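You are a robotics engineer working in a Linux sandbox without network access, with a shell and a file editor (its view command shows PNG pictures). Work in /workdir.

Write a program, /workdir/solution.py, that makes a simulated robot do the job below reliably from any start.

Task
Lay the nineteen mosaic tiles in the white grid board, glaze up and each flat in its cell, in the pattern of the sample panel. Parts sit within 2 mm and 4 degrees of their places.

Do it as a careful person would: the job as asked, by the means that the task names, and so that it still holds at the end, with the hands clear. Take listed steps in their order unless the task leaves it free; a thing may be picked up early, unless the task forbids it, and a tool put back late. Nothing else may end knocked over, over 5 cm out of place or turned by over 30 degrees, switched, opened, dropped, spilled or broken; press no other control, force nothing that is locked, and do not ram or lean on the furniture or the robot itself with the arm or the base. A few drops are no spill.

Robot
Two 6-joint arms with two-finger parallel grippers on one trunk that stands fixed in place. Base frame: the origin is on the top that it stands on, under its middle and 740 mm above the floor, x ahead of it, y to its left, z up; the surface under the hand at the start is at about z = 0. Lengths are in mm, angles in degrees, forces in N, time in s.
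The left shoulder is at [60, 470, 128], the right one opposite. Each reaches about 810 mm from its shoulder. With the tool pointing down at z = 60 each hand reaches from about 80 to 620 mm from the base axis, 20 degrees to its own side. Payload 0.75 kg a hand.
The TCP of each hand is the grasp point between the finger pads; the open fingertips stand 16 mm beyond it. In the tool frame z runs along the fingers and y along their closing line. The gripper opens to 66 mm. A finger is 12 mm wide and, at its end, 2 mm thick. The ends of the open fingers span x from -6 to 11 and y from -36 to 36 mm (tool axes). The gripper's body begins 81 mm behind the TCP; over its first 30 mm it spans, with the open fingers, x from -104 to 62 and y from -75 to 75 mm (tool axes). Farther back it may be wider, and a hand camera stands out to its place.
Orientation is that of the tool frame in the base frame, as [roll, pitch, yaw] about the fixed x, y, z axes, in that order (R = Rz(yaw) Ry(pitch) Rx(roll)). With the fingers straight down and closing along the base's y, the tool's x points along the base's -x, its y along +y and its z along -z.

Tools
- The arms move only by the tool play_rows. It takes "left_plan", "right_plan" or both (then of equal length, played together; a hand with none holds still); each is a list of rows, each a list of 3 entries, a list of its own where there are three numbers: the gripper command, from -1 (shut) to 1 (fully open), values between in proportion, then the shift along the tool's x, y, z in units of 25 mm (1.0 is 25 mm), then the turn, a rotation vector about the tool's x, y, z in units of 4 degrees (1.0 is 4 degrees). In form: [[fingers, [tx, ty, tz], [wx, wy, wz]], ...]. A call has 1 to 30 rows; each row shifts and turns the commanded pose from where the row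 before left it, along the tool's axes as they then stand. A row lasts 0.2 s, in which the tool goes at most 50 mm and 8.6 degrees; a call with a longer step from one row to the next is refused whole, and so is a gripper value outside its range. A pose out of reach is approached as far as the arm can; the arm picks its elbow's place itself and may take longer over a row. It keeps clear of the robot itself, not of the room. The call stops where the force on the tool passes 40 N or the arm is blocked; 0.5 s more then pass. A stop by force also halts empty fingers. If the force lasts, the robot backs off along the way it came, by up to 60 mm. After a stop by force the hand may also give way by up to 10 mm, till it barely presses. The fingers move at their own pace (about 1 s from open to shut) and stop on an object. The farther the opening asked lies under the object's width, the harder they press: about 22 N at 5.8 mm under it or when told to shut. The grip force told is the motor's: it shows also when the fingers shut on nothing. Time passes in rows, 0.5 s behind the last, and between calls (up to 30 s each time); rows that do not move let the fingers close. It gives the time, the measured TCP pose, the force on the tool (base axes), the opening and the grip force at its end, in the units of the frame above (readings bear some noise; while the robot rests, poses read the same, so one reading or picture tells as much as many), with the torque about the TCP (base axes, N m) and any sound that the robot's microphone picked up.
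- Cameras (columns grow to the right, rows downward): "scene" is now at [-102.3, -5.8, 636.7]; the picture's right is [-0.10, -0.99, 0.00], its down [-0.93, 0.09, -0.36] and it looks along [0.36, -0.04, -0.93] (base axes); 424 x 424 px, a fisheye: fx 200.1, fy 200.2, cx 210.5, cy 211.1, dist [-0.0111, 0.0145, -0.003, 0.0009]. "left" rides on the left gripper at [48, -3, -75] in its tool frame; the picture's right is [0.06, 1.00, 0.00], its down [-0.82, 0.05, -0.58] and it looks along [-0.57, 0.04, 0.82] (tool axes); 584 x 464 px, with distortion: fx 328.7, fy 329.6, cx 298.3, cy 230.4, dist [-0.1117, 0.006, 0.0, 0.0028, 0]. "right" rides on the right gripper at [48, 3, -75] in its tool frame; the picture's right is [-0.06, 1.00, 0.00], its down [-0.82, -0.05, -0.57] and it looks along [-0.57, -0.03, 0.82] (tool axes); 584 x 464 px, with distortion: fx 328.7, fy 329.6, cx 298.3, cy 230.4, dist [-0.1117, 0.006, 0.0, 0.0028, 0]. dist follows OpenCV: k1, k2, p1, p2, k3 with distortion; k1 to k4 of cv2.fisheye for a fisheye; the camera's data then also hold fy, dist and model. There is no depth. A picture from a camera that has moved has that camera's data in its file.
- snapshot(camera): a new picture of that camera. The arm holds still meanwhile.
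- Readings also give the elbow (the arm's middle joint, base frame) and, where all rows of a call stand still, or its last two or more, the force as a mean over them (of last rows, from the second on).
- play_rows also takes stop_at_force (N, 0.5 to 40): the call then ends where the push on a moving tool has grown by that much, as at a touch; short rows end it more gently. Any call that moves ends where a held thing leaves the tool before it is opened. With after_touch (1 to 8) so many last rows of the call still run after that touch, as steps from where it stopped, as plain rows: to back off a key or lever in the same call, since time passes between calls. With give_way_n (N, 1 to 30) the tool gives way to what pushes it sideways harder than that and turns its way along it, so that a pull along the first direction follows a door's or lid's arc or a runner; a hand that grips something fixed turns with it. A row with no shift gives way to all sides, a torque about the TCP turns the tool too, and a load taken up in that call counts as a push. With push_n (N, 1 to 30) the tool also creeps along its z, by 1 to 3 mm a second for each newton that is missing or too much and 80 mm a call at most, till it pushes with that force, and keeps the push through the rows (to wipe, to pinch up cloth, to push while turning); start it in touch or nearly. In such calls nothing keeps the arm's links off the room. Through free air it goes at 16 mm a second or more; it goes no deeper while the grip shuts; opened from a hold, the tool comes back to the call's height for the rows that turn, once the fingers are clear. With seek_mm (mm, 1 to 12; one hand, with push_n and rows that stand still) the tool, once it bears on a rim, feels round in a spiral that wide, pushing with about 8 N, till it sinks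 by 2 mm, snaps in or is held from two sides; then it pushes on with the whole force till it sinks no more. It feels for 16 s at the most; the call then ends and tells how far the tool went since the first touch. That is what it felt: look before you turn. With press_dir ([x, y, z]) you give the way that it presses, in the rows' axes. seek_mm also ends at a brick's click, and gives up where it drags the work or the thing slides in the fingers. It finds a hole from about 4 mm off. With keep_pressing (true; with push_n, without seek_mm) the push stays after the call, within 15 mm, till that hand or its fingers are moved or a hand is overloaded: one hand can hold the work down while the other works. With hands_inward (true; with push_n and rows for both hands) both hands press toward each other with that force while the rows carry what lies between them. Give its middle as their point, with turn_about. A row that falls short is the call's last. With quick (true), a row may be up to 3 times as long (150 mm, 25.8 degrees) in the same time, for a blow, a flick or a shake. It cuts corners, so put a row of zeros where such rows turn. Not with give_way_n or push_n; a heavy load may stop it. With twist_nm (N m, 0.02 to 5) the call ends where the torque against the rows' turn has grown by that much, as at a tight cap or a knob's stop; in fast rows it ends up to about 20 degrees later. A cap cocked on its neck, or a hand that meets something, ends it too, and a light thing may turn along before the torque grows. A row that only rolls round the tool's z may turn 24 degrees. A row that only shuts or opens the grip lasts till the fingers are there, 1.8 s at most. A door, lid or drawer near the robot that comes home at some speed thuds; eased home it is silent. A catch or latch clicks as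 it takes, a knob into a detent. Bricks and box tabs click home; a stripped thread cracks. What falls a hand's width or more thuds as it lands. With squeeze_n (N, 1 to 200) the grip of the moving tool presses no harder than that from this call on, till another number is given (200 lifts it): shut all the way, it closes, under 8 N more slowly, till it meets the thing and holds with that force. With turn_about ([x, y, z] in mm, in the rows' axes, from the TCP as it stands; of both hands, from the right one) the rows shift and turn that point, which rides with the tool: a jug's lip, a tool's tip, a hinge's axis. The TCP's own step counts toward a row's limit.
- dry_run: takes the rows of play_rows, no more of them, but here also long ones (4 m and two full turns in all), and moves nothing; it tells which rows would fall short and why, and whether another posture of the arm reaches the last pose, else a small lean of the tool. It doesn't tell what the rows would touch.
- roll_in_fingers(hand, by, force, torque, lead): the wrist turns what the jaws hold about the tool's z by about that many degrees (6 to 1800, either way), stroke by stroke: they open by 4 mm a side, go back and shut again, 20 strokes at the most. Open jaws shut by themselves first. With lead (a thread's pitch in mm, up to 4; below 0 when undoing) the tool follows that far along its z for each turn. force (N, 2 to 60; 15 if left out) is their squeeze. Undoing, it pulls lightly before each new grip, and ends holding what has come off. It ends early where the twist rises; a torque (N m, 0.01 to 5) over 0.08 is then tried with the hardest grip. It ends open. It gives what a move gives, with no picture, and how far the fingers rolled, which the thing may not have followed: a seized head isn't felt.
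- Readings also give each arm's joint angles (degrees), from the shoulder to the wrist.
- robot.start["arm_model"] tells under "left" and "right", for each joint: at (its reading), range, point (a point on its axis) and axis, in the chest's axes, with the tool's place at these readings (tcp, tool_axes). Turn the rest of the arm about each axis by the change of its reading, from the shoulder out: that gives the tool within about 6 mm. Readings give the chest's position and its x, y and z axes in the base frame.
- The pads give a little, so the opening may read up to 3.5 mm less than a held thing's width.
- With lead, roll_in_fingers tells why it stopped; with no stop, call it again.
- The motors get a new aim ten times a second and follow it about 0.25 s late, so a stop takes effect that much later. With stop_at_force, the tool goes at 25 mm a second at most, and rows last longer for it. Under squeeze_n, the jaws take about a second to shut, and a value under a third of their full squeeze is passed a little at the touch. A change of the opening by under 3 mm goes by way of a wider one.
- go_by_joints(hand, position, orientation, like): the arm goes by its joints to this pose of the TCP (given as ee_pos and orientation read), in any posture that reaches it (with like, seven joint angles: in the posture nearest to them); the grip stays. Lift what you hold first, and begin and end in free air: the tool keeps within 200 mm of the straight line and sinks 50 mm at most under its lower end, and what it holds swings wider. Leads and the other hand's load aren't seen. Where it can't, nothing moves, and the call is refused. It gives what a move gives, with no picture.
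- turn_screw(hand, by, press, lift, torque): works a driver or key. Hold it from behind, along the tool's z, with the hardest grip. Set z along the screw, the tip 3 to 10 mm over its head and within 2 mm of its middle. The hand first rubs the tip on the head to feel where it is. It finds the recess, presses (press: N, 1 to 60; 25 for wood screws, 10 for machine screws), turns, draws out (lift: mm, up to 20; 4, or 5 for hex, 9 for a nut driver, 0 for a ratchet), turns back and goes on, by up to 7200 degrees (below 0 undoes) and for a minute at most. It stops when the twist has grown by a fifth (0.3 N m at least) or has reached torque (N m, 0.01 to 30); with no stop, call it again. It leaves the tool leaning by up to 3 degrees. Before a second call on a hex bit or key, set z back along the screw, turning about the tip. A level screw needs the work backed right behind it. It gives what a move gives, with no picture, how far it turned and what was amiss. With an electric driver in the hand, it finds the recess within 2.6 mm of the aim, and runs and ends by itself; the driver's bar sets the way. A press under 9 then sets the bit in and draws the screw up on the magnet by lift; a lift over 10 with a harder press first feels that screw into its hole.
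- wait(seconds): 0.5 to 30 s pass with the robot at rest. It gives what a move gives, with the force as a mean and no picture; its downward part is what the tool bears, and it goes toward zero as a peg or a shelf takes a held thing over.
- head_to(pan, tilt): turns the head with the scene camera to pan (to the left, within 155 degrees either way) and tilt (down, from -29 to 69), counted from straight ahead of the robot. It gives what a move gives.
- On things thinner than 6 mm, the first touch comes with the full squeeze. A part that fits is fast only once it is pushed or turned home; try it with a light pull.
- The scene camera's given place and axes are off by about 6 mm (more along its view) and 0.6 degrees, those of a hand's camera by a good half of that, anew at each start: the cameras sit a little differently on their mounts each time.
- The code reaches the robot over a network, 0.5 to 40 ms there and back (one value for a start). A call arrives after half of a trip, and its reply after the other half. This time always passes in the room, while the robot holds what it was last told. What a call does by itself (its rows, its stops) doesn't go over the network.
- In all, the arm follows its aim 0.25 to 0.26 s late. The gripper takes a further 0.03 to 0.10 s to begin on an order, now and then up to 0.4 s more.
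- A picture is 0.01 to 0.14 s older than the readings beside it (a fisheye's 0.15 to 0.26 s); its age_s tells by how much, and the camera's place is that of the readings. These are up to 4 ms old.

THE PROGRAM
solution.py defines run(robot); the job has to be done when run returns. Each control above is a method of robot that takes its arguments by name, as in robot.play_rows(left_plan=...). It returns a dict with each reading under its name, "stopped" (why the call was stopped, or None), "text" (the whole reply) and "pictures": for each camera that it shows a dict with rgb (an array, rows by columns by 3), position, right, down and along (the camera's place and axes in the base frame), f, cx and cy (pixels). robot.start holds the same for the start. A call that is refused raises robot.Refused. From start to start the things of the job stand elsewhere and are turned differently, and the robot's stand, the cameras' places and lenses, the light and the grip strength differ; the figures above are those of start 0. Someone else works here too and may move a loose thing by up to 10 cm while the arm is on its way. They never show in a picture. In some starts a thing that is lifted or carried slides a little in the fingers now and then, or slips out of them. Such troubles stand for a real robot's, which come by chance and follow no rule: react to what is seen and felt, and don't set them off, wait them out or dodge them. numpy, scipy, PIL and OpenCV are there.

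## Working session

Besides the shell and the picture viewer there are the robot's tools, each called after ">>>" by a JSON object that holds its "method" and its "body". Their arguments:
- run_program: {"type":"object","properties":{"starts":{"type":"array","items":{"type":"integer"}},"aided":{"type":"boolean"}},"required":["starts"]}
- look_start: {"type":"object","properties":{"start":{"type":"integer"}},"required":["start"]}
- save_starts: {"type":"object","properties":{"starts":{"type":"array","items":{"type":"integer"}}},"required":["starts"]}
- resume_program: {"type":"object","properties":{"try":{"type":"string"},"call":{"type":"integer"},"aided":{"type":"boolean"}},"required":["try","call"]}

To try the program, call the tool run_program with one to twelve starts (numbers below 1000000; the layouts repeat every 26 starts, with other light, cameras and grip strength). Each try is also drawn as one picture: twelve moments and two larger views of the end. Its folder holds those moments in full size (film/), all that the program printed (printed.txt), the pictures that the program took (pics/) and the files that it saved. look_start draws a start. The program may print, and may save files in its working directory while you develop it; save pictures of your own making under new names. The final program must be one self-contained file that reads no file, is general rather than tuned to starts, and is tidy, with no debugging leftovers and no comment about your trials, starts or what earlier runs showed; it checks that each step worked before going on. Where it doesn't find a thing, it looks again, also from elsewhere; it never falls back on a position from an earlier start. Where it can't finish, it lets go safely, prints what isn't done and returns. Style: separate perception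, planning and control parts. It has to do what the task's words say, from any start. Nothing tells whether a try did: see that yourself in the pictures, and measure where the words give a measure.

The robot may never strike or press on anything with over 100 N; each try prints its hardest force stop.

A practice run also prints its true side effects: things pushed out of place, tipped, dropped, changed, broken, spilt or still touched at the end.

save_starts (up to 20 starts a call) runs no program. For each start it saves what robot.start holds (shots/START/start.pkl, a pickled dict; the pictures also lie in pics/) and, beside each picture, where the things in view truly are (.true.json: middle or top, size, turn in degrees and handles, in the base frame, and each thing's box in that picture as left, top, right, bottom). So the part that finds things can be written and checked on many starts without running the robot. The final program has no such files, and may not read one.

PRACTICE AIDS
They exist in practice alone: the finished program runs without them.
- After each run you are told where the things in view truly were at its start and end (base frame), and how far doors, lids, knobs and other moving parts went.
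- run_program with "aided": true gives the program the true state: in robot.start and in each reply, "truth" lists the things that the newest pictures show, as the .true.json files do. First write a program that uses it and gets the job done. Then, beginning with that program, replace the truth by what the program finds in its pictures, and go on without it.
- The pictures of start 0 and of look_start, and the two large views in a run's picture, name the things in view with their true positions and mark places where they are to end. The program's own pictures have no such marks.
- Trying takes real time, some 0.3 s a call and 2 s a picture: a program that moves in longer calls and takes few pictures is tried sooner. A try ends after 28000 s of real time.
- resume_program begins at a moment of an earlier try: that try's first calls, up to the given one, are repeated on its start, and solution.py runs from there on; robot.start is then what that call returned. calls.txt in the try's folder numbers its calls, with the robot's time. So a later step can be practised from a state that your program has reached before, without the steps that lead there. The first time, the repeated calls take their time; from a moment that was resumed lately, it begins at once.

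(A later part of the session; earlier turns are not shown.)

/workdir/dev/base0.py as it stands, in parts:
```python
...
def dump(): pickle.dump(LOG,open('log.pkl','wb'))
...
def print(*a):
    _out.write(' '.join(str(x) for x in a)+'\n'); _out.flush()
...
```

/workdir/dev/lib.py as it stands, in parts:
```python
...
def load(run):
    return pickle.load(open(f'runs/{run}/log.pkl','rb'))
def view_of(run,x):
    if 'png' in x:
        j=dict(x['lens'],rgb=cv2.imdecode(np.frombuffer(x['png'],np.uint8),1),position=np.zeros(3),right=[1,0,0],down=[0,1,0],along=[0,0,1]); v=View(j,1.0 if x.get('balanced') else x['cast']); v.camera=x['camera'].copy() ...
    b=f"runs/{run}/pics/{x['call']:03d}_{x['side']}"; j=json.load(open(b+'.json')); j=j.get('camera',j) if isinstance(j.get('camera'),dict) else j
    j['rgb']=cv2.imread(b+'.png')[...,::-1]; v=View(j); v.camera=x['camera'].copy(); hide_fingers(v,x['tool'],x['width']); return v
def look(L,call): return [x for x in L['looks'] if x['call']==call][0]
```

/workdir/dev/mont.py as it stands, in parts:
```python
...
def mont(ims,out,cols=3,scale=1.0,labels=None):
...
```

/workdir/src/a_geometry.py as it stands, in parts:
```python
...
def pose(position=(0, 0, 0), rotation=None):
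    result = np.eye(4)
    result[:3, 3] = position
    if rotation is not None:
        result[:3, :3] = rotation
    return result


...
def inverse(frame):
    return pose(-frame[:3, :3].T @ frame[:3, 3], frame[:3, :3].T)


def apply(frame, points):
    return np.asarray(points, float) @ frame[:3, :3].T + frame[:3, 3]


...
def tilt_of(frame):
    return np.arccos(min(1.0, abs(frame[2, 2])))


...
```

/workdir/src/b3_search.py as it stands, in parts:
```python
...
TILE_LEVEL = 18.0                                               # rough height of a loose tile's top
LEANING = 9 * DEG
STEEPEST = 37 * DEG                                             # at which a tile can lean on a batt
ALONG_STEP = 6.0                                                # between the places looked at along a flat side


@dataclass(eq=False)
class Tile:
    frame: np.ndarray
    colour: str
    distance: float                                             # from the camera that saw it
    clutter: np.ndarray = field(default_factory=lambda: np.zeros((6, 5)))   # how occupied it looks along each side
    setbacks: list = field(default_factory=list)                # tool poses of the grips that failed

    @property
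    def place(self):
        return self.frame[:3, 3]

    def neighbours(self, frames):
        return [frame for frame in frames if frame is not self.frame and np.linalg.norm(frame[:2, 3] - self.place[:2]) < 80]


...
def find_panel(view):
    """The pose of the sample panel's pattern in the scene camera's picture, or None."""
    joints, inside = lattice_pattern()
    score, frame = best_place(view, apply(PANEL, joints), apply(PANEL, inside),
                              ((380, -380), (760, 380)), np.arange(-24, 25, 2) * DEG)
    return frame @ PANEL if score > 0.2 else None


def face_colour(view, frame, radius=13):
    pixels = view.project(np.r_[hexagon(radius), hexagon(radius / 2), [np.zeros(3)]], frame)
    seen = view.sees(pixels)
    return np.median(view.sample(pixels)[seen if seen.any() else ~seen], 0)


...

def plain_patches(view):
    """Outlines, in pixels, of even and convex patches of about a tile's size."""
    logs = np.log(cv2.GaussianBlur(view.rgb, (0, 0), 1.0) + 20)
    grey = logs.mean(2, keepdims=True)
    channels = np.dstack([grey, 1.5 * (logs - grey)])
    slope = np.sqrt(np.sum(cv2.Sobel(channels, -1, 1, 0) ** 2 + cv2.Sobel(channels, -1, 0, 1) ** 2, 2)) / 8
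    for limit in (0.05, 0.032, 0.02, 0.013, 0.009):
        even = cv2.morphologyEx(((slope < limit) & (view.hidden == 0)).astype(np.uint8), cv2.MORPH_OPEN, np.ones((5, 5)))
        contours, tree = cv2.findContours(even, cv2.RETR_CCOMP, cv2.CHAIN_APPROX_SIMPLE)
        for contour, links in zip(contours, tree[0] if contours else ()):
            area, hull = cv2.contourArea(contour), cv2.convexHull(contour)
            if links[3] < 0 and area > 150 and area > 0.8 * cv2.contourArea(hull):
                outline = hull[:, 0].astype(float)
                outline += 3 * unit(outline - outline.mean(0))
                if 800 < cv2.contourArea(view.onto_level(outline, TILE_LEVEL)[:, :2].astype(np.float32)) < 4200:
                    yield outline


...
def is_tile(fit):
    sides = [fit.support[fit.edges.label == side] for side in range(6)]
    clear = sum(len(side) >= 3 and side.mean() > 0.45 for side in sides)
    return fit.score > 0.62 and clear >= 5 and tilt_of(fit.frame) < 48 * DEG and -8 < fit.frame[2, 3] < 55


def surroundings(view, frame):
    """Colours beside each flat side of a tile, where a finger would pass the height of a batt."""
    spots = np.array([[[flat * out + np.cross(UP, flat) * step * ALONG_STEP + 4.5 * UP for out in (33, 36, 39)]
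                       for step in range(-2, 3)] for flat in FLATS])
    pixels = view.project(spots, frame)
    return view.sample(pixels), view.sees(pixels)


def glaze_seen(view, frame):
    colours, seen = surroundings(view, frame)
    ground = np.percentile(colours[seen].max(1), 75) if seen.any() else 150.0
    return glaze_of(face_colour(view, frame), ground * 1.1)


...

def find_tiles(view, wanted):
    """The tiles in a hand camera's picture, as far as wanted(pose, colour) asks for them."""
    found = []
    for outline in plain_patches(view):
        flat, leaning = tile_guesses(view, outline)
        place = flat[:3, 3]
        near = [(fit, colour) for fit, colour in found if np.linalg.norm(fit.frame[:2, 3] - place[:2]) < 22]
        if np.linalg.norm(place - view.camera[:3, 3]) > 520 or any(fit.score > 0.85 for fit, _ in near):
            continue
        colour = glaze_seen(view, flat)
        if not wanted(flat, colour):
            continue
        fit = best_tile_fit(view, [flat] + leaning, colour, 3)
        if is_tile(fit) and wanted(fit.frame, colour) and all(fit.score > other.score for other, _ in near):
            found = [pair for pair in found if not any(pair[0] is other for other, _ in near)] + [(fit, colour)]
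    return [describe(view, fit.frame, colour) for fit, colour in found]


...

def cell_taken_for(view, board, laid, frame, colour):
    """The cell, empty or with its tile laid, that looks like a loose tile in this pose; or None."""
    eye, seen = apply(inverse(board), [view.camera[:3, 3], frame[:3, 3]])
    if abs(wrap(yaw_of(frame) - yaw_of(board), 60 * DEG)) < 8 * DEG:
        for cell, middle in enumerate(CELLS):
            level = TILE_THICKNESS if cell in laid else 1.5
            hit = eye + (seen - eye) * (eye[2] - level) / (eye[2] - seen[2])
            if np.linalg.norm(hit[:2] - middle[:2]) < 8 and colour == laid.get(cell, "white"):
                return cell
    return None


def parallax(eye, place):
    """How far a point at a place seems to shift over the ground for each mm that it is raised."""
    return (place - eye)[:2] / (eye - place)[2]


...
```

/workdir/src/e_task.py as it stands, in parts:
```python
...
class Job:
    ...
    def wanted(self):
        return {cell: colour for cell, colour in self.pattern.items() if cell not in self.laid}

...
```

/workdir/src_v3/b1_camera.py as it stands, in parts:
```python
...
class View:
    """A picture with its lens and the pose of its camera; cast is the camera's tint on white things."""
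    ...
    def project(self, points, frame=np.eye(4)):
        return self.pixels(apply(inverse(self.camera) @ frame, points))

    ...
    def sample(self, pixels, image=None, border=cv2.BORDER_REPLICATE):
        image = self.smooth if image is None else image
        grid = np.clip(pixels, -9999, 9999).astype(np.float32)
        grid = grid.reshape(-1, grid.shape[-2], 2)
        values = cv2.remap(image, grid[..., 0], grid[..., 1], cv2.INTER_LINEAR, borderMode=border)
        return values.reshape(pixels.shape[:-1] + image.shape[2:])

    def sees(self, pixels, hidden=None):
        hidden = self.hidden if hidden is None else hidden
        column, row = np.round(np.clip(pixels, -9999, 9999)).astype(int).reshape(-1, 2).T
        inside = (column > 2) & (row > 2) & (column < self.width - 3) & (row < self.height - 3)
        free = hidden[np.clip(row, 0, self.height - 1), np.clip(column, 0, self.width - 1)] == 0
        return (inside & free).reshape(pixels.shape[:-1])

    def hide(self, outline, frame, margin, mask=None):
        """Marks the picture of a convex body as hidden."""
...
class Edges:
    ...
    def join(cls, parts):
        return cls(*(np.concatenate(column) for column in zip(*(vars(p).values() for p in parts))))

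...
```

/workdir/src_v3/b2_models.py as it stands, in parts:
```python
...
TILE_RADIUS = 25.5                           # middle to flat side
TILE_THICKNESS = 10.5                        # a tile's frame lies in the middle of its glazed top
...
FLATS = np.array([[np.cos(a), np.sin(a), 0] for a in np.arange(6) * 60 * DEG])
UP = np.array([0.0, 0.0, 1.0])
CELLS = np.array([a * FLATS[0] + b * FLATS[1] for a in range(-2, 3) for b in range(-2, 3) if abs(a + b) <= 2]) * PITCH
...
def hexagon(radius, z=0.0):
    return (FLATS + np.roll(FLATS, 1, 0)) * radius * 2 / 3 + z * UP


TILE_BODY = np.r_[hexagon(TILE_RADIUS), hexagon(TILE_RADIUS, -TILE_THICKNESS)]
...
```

```bash
cd /workdir; cat > dev/t53.py <<'E'
exec(open('dev/lib.py').read())
import re
# collect close views of tiles that lie on the table
out=[]
for run in sorted(glob.glob('runs/013_start*')):
    run=run[5:]; L=load(run)
    for l in open(f'runs/{run}/out.txt'):
        m=re.match(r'\[(\d+)\]   tile (\w+) \[(.*?)\] (\d+) d (\d+)',l)
        if not m: continue
        p=np.array(m[3].split(),float)
        if p[2]<17 and int(m[4])<9 and (int(m[5])<200 or int(m[1])<70):
            x=look(L,int(m[1])); v=view_of(run,x)
            t=find_tiles(v,lambda f,c:np.linalg.norm(f[:2,3]-p[:2])<25)
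            if t: out.append((run,x,t[0].frame,int(m[5])))
pickle.dump(out,open('dev/ontable.pkl','wb')); print(len(out))
E
python3 dev/t53.py; cat > dev/t54.py <<'E'
exec(open('dev/lib.py').read())
D=pickle.load(open('dev/ontable.pkl','rb')); ims=[];labs=[]
G=np.array([(x,y,4.5) for x in np.arange(-45,46,2.5) for y in np.arange(-45,46,2.5)]); G=G[((G@FLATS.T).max(1)>TILE_RADIUS+1)&(np.hypot(G[:,0],G[:,1])<46)]
def obst(view,frame):
    covered=view.hidden.copy(); view.hide(TILE_BODY,frame,2,covered)
    px=view.project(G,frame); seen=view.sees(px,covered)
    c=view.sample(px)+10; hue=np.log(c[:,1]/c[:,0])
    return px,seen&(hue>np.percentile(hue[seen],30)+0.07),hue
sel=[d for d in D if (d[3]<200)==(sys.argv[1]=='near')]
for run,x,f,d in sel[int(sys.argv[2])::max(1,len(sel)//40)][:40]:
    v=view_of(run,x); px,r,h=obst(v,f); c=v.project(np.zeros(3),f); s=220/(2*62*330/d)
    A=np.array([[s,0,110-s*c[0]],[0,s,110-s*c[1]]]); im=cv2.warpAffine((255*(v.rgb[...,::-1]/255)**.8).astype(np.uint8),A,(220,220))
    for p in px[r]: cv2.circle(im,tuple((A@[*p,1]).round().astype(int).tolist()),1,(255,0,255),-1)
    ims.append(im); labs.append(f"{run[9:]}:{x['call']}")
mont(ims,'v/a.png',8,1,labs)
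E
rm -f v/a.png; python3 dev/t54.py near 0
```

```text
282
```

View /workdir/v/a.png

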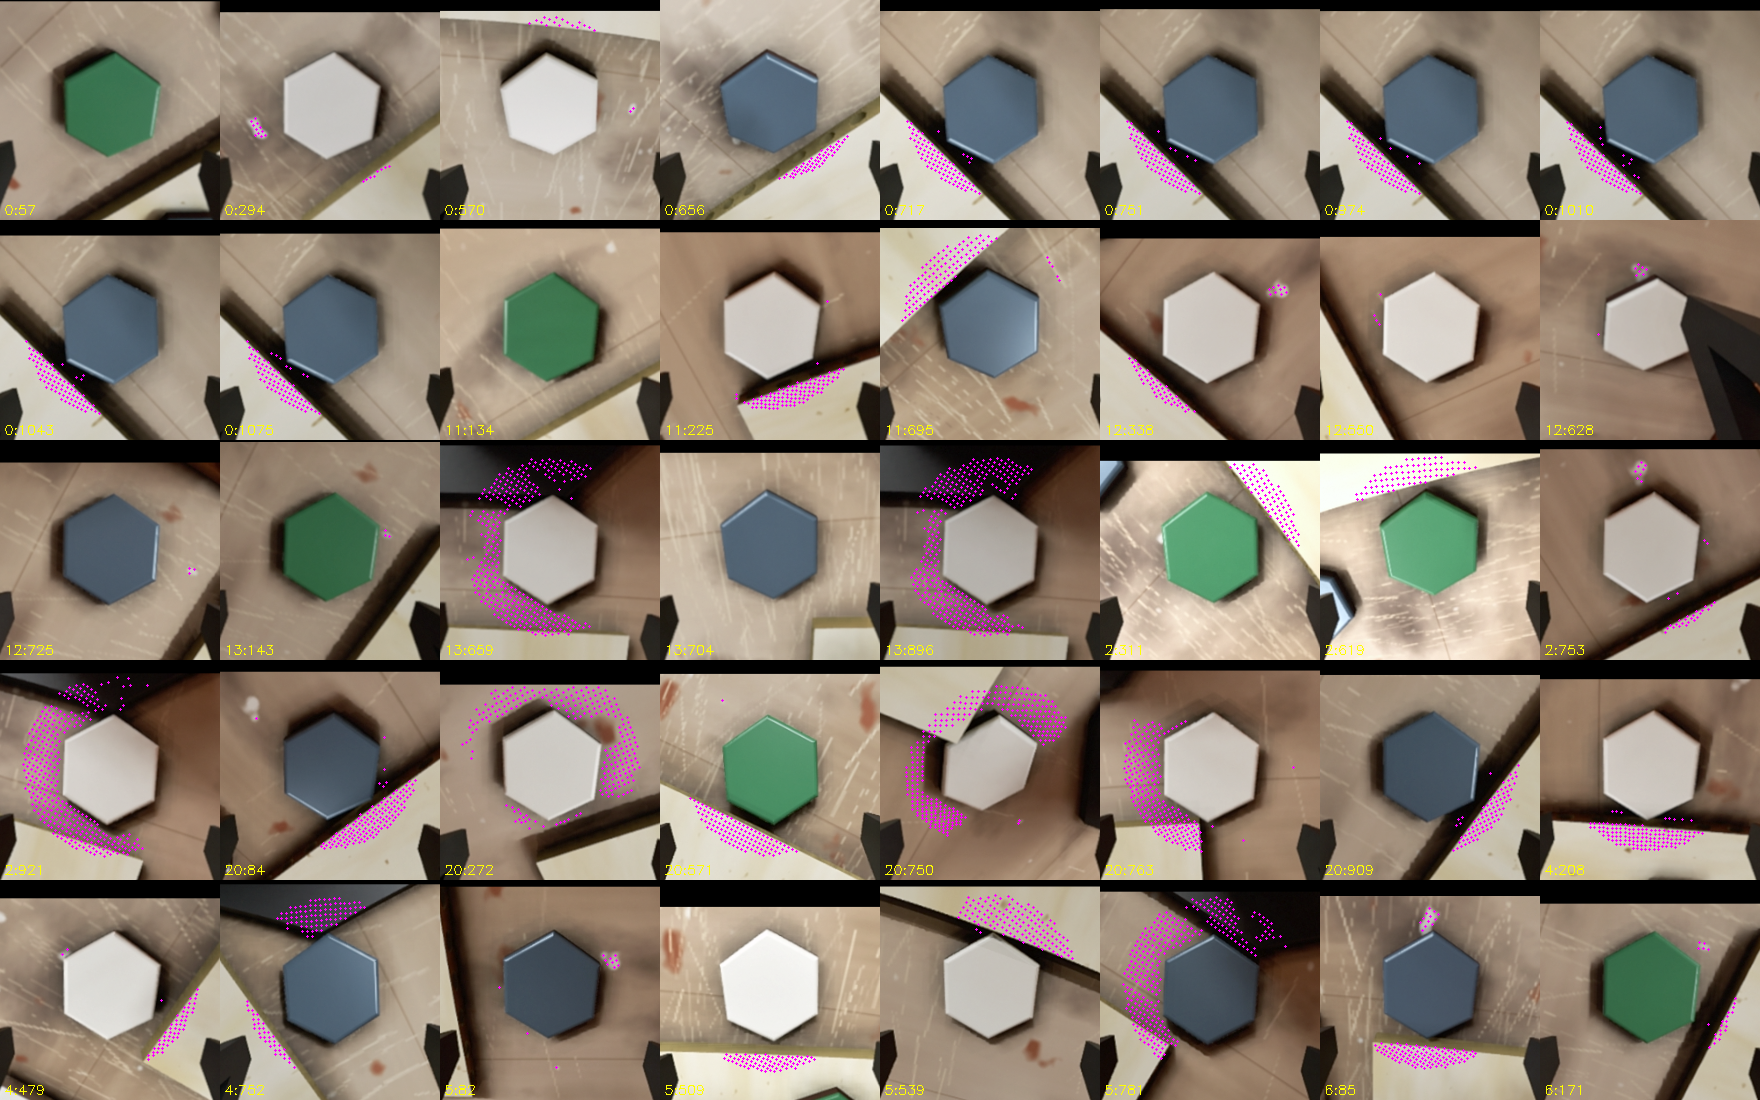

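```bash
cd /workdir; python3 - <<'E'
s=open('dev/t54.py').read()
s=s.replace("hue=np.log(c[:,1]/c[:,0])\n    return px,seen&(hue>np.percentile(hue[seen],30)+0.07),hue","""l=np.log(c); hue=l[:,1]-l[:,0]; F=hue+1.0*(l[:,1]-l[:,2]); rel=lambda a,q:a-np.percentile(a[seen],q)
    return px,seen&(rel(F,30)>0.08)&(rel(l[:,1],45)>-0.1),hue""")
open('dev/t54.py','w').write(s)
E
rm -f v/a.png; python3 dev/t54.py near 0
```

```text
(no output)
```

View /workdir/v/a.png

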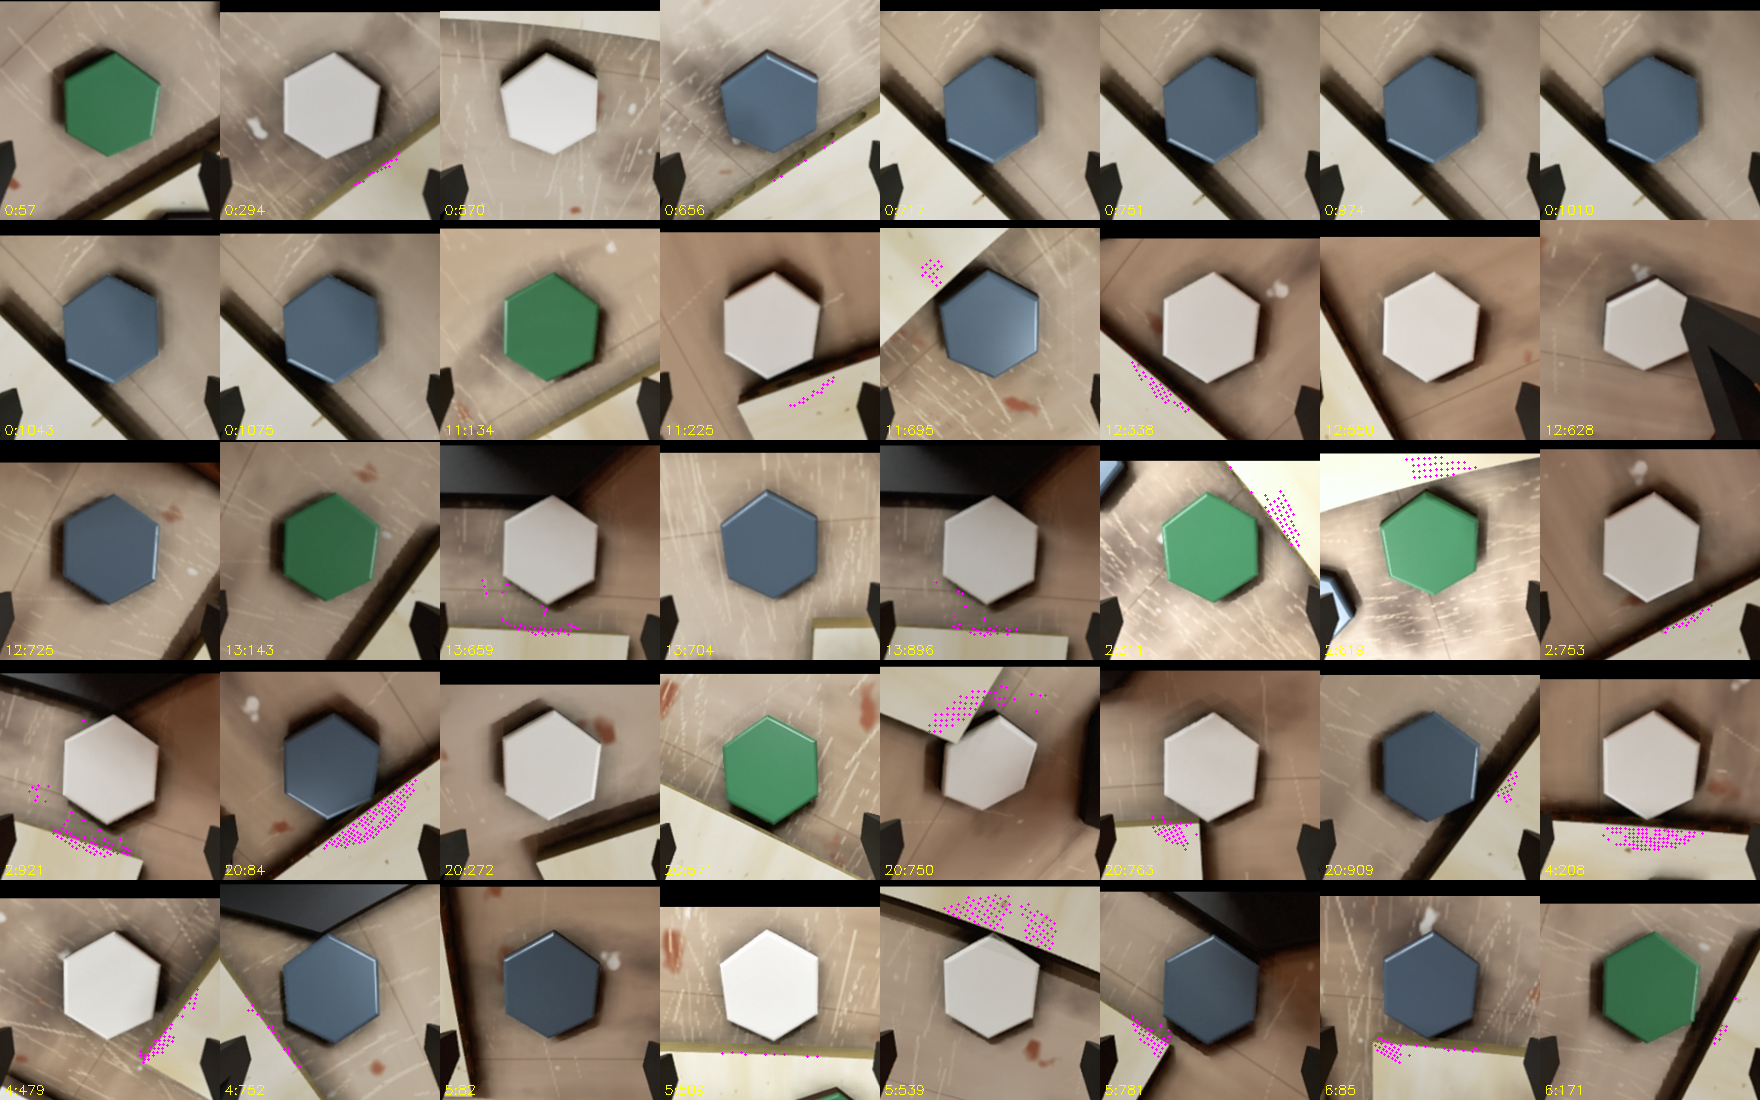

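```bash
cd /workdir; python3 - <<'E'
s=open('dev/t54.py').read()
s=s.replace("(rel(F,30)>0.08)&(rel(l[:,1],45)>-0.1)","(rel(hue,50)>0.05)&(rel(l[:,1],60)>0.14)")
open('dev/t54.py','w').write(s)
E
rm -f v/a.png; python3 dev/t54.py near 0; cp v/a.png v/b.png; python3 dev/t54.py far 0
```

```text
(no output)
```

View /workdir/v/b.png

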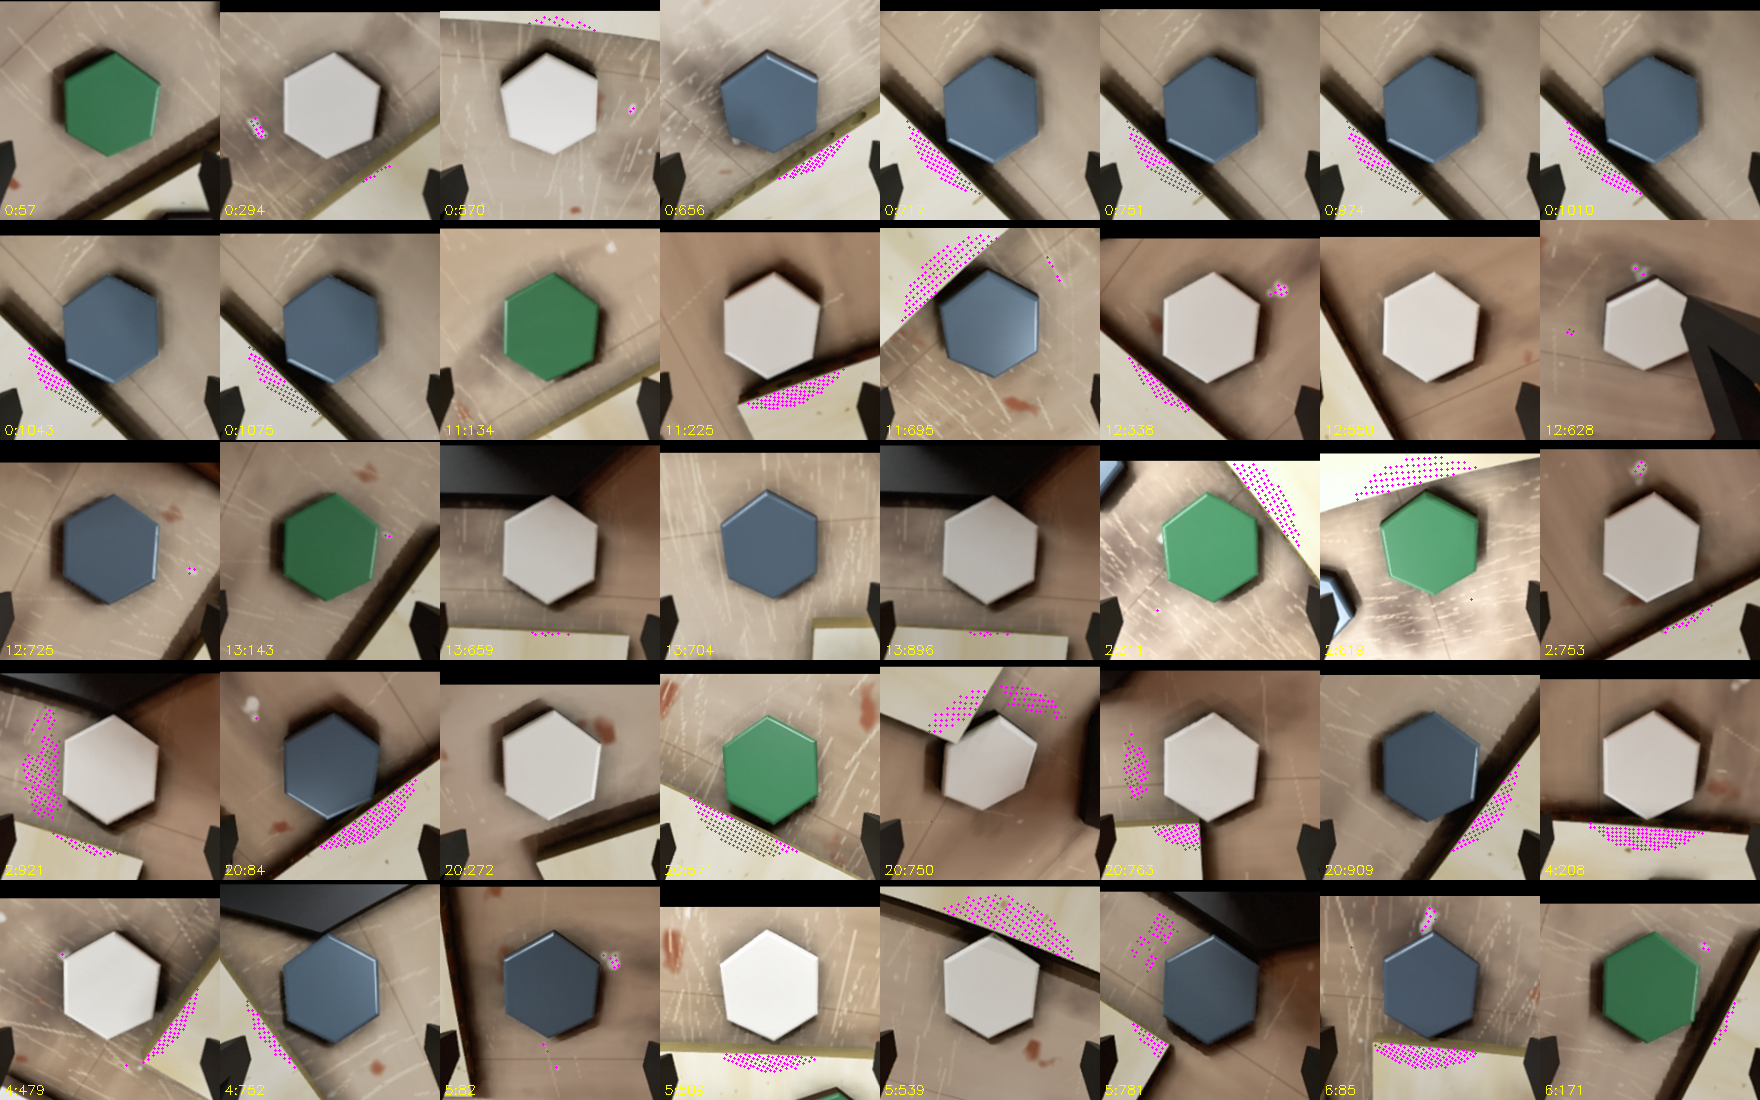

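View /workdir/v/a.png

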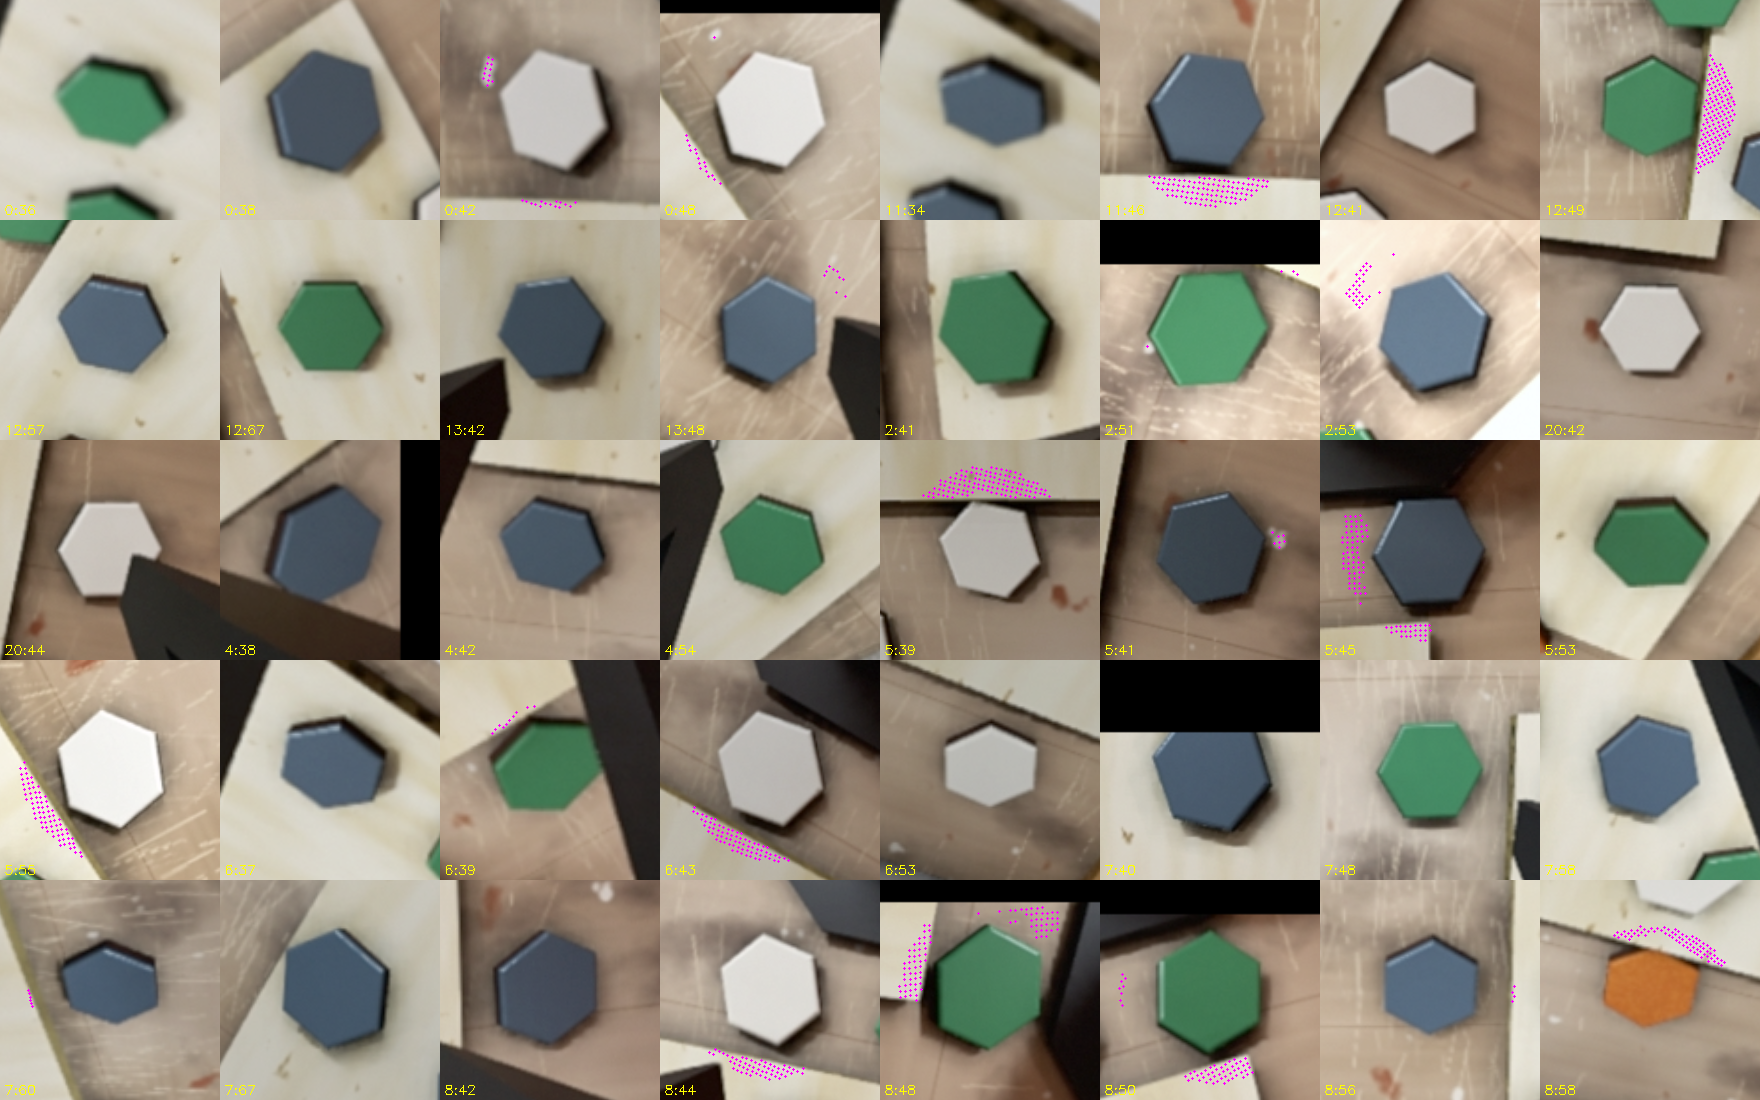

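```bash
cd /workdir; cp -r src src_v4; python3 - <<'E'
import re
def sub(path, old, new):
    s=open(path).read(); assert s.count(old)==1,(path,old,s.count(old)); open(path,'w').write(s.replace(old,new))
def between(path, a, b, new):
    s=open(path).read(); i=s.index(a); j=s.index(b,i); open(path,'w').write(s[:i]+new+s[j:])
B='src/b3_search.py'
sub(B,'''ALONG_STEP = 6.0                                                # between the places looked at along a flat side
''','''BATT_HEIGHT = 15.0
''')
sub(B,'''    clutter: np.ndarray = field(default_factory=lambda: np.zeros((6, 5)))   # how occupied it looks along each side
    setbacks: list = field(default_factory=list)                # tool poses of the grips that failed
''','''    clutter: np.ndarray = field(default_factory=lambda: np.zeros((0, 3)))   # points, in its frame, of what is beside it
    setbacks: list = field(default_factory=list)                # tool poses of the grips that failed
    in_cell: bool = False                                       # seen from two sides to lie in or on a cell
''')
between(B,'def face_colour','def plain_patches','''def table_reach(view, outward, nearest, across):
    """How far the table reaches along an axis: to the line at which the colour changes most."""
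    distances = np.arange(nearest, 900, 2.5)
    lines = distances[:, None, None] * outward + np.linspace(*across, 60)[:, None] * np.abs(outward)[[1, 0, 2]]
    logs = np.log(view.sample(view.project(lines)) + 20)
    return distances[4 + np.linalg.norm(np.median(logs[8:] - logs[:-8], 1), axis=1).argmax()]


def find_table(view):
    """The table's far, left and right edges, as the two corners of a rectangle."""
    x, y, _ = np.eye(3)
    return np.array([[-np.inf, -table_reach(view, -y, 500, (0, 650))],
                     [table_reach(view, x, 620, (-500, 550)), table_reach(view, y, 500, (0, 650))]])


def face_colour(view, frame, radius=13):
    pixels = view.project(np.r_[hexagon(radius), hexagon(radius / 2), [np.zeros(3)]], frame)
    seen = view.sees(pixels)
    return np.median(view.sample(pixels)[seen if seen.any() else ~seen], 0)


def glaze_of(colour):
    """Names a glaze by its hue. Strong glare can make any of them look white."""
    red, green, blue = colour
    if red > 1.55 * green:
        return "orange"
    if blue > 1.035 * max(red, green):
        return "blue"
    return "green" if green > 1.08 * red else "white"


def read_pattern(view, panel):
    """The glaze of each cell of the sample panel."""
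    colours = np.array([face_colour(view, panel @ pose(cell)) for cell in CELLS])
    white = colours[colours.min(1).argmax()]
    return ["white" if min(colour) > 0.66 else glaze_of(colour) for colour in colours / white]


''')
between(B,'def surroundings','def find_tiles','''def clutter_beside(view, frame):
    """Points, in the frame of a tile on the table, of a batt or the board beside it; they are paler than the table."""
    if tilt_of(frame) > LEANING or frame[2, 3] > TILE_LEVEL + 1:
        return np.zeros((0, 3))
    grid = np.dstack([*np.mgrid[-22:23, -22:23] * 2.5, np.full((45, 45), BATT_HEIGHT - TILE_THICKNESS)])
    covered, pixels = view.hidden.copy(), view.project(grid, frame)
    view.hide(TILE_BODY, frame, 2, covered)
    seen = view.sees(pixels, covered)
    red, light, _ = np.moveaxis(np.log(view.sample(pixels) + 10), 2, 0)
    hue = light - red
    pale = seen & (light > np.percentile(light[seen], 55) + 0.14) & (hue > np.percentile(hue[seen], 50) + 0.05)
    pale &= hue > np.percentile(hue[seen & (light >= np.percentile(light[seen], 97))], 50) - 0.05
    _, patches = cv2.connectedComponents(pale.astype(np.uint8))
    points = grid[pale & (np.bincount(patches.ravel())[patches] > 30) & (np.linalg.norm(grid, axis=2) < 47)]
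    return np.concatenate([points - depth * UP for depth in (0, 5, 10)])


def describe(view, frame):
    distance = np.linalg.norm(frame[:3, 3] - view.camera[:3, 3])
    return Tile(frame, glaze_of(face_colour(view, frame)), distance, clutter_beside(view, frame))


''')
sub(B,'''        near = [(fit, colour) for fit, colour in found if np.linalg.norm(fit.frame[:2, 3] - place[:2]) < 22]
        if np.linalg.norm(place - view.camera[:3, 3]) > 520 or any(fit.score > 0.85 for fit, _ in near):
            continue
        colour = glaze_seen(view, flat)
''','''        near = [fit for fit in found if np.linalg.norm(fit.frame[:2, 3] - place[:2]) < 22]
        if np.linalg.norm(place - view.camera[:3, 3]) > 520 or any(fit.score > 0.85 for fit in near):
            continue
        colour = glaze_of(face_colour(view, flat))
''')
sub(B,'''        if is_tile(fit) and wanted(fit.frame, colour) and all(fit.score > other.score for other, _ in near):
            found = [pair for pair in found if not any(pair[0] is other for other, _ in near)] + [(fit, colour)]
    return [describe(view, fit.frame, colour) for fit, colour in found]''','''        if is_tile(fit) and wanted(fit.frame, colour) and all(fit.score > other.score for other in near):
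            found = [other for other in found if other not in near] + [fit]
    return [describe(view, fit.frame) for fit in found]''')
sub('src/b1_camera.py','@dataclass\nclass Fit','@dataclass(eq=False)\nclass Fit')
between(B,'def cell_taken_for','def parallax(','''def cell_taken_for(view, board, laid, frame, colour):
    """The cell, empty or with its tile laid, that looks like a loose tile in this pose; or None."""
    eye, corners = apply(inverse(board), view.camera[:3, 3]), apply(inverse(board) @ frame, hexagon(TILE_RADIUS))
    for cell, middle in enumerate(CELLS):
        level = TILE_THICKNESS if cell in laid else 4.0
        hits = eye + (corners - eye) * (eye[2] - level) / (eye[2] - corners[:, 2:])
        if cdist(hits, middle + hexagon(TILE_RADIUS, level)).min(1).mean() < 8.5 and colour in ("white", laid.get(cell)):
            return cell
    return None


''')
E
cat > dev/t54.py <<'E'
exec(open('dev/lib.py').read())
D=pickle.load(open('dev/ontable.pkl','rb')); ims=[];labs=[]
sel=[d for d in D if (d[3]<200)==(sys.argv[1]=='near') and len(clutter_beside(view_of(d[0],d[1]),d[2]))]
print(len(sel))
for run,x,f,d in sel[int(sys.argv[2])::max(1,len(sel)//40)][:48]:
    v=view_of(run,x); P=clutter_beside(v,f); px=v.project(P[:len(P)//3],f); c=v.project(np.zeros(3),f); s=180/(2*62*330/d)
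    A=np.array([[s,0,90-s*c[0]],[0,s,90-s*c[1]]]); im=cv2.warpAffine((255*(v.rgb[...,::-1]/255)**.8).astype(np.uint8),A,(180,180))
    for p in px: cv2.circle(im,tuple((A@[*p,1]).round().astype(int).tolist()),1,(255,0,255),-1)
    ims.append(im); labs.append(f"{run[9:]}:{x['call']}")
mont(ims,'v/a.png',8,1,labs)
E
rm -f v/a.png; python3 dev/t54.py near 0
cat > dev/t55.py <<'E'
exec(open('dev/lib.py').read())
from collections import Counter
lo={}
for f in sorted(glob.glob('runs/*/pics/*_scene.json')):
    if '000_' in f or not f.startswith(('runs/01','runs/009')): continue
    j=json.load(open(f)); j=j.get('camera',j) if isinstance(j.get('camera'),dict) else j
    run=f.split('/')[1]
    if run.split('_')[1] in lo: continue
    j['rgb']=cv2.imread(f[:-5]+'.png')[...,::-1]; v=View(j); p=find_panel(v)
    if p is None: print(f,'none'); continue
    c=np.array([face_colour(v,p@pose(x)) for x in CELLS]); c=c/c[c.min(1).argmax()]; pat=read_pattern(v,p); lo[run.split('_')[1]]=1
    s=''.join(x[0] for x in pat); W=c[[x=='white' for x in pat]]; Bl=c[[x=='blue' for x in pat]]; G=c[[x=='green' for x in pat]]; O=c[[x=='orange' for x in pat]]
    print(run.ljust(12),s,'white min %.2f'%W.min(),'other max %.2f'%np.r_[Bl,G,O].min(1).max(),'blue %.2f'%(Bl[:,2]/Bl[:,:2].max(1)).min(),'green g/r %.2f b/g %.2f'%((G[:,1]/G[:,0]).min(),(G[:,2]/G[:,1]).max()),'or %.2f'%(O[:,0]/O[:,1]).min(),find_table(v).ravel()[1:])
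E
python3 dev/t55.py
```

```text
82
011_start1   gbgbwwbgwowgbwwbgbg white min 0.97 other max 0.28 blue 1.18 green g/r 2.14 b/g 0.62 or 2.03 [-555.   702.5  707.5]
011_start20  gbgbwwbgwowgbwwbgbg white min 0.98 other max 0.28 blue 1.21 green g/r 2.24 b/g 0.64 or 1.99 [-537.5  735.   727.5]
011_start3   gbgbwwbgwowgbwwbgbg white min 0.97 other max 0.31 blue 1.20 green g/r 2.07 b/g 0.66 or 1.92 [-552.5  705.   740. ]
011_start7   gbgbwwbgwowgbwwbgbg white min 0.98 other max 0.31 blue 1.26 green g/r 2.15 b/g 0.69 or 1.87 [-530.   762.5  757.5]
013_start0   gbgbwwbgwowgbwwbgbg white min 0.97 other max 0.33 blue 1.21 green g/r 2.06 b/g 0.67 or 1.83 [-547.5  752.5  705. ]
013_start11  gbgbwwbgwowgbwwbgbg white min 0.93 other max 0.32 blue 1.19 green g/r 1.97 b/g 0.68 or 1.92 [-645.   777.5  645. ]
013_start12  gbgbwwbgwowgbwwbgbg white min 0.98 other max 0.33 blue 1.21 green g/r 1.97 b/g 0.67 or 1.84 [-530.  745.  730.]
013_start13  gbgbwwbgwowgbwwbgbg white min 0.96 other max 0.31 blue 1.19 green g/r 2.02 b/g 0.65 or 1.95 [-547.5  757.5  727.5]
013_start2   gbgbwwbgwowgbwwbgbg white min 0.98 other max 0.31 blue 1.21 green g/r 2.03 b/g 0.66 or 1.94 [-540.  750.  755.]
013_start4   gbgbwwbgwowgbwwbgbg white min 0.98 other max 0.27 blue 1.22 green g/r 2.26 b/g 0.65 or 1.97 [-542.5  757.5  737.5]
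013_start5   gbgbwwbgwowgbwwbgbg white min 0.96 other max 0.30 blue 1.20 green g/r 2.05 b/g 0.65 or 1.96 [-592.5  740.   660. ]
013_start6   gbgbwwbgwowgbwwbgbg white min 0.97 other max 0.30 blue 1.22 green g/r 2.06 b/g 0.65 or 1.96 [-555.   785.   742.5]
013_start8   gbgbwwbgwowgbwwbgbg white min 0.96 other max 0.33 blue 1.23 green g/r 1.95 b/g 0.71 or 1.86 [-590.   770.   687.5]
013_start9   gbgbwwbgwowgbwwbgbg white min 0.97 other max 0.28 blue 1.25 green g/r 2.14 b/g 0.66 or 1.97 [-532.5  755.   730. ]
016_start15  gbgbwwbgwowgbwwbgbg white min 0.98 other max 0.32 blue 1.20 green g/r 1.99 b/g 0.66 or 1.93 [-527.5  740.   737.5]
016_start16  gbgbwwbgwowgbwwbgbg white min 0.97 other max 0.32 blue 1.20 green g/r 1.98 b/g 0.67 or 1.90 [-537.5  760.   737.5]
016_start17  gbgbwwbgwowgbwwbgbg white min 0.97 other max 0.28 blue 1.25 green g/r 2.23 b/g 0.67 or 1.96 [-527.5  712.5  760. ]
016_start18  gbgbwwbgwowgbwwbgbg white min 0.97 other max 0.31 blue 1.23 green g/r 2.06 b/g 0.68 or 1.88 [-590.   765.   682.5]
016_start19  gbgbwwbgwowgbwwbgbg white min 0.96 other max 0.28 blue 1.25 green g/r 2.15 b/g 0.66 or 1.98 [-587.5  747.5  682.5]
016_start21  gbgbwwbgwowgbwwbgbg white min 0.95 other max 0.33 blue 1.19 green g/r 1.91 b/g 0.67 or 1.90 [-642.5  752.5  622.5]
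016_start22  gbgbwwbgwowgbwwbgbg white min 0.95 other max 0.31 blue 1.21 green g/r 2.00 b/g 0.68 or 1.87 [-627.5  750.   647.5]
016_start23  gbgbwwbgwowgbwwbgbg white min 0.96 other max 0.31 blue 1.19 green g/r 2.00 b/g 0.64 or 2.00 [-570.   747.5  697.5]
```

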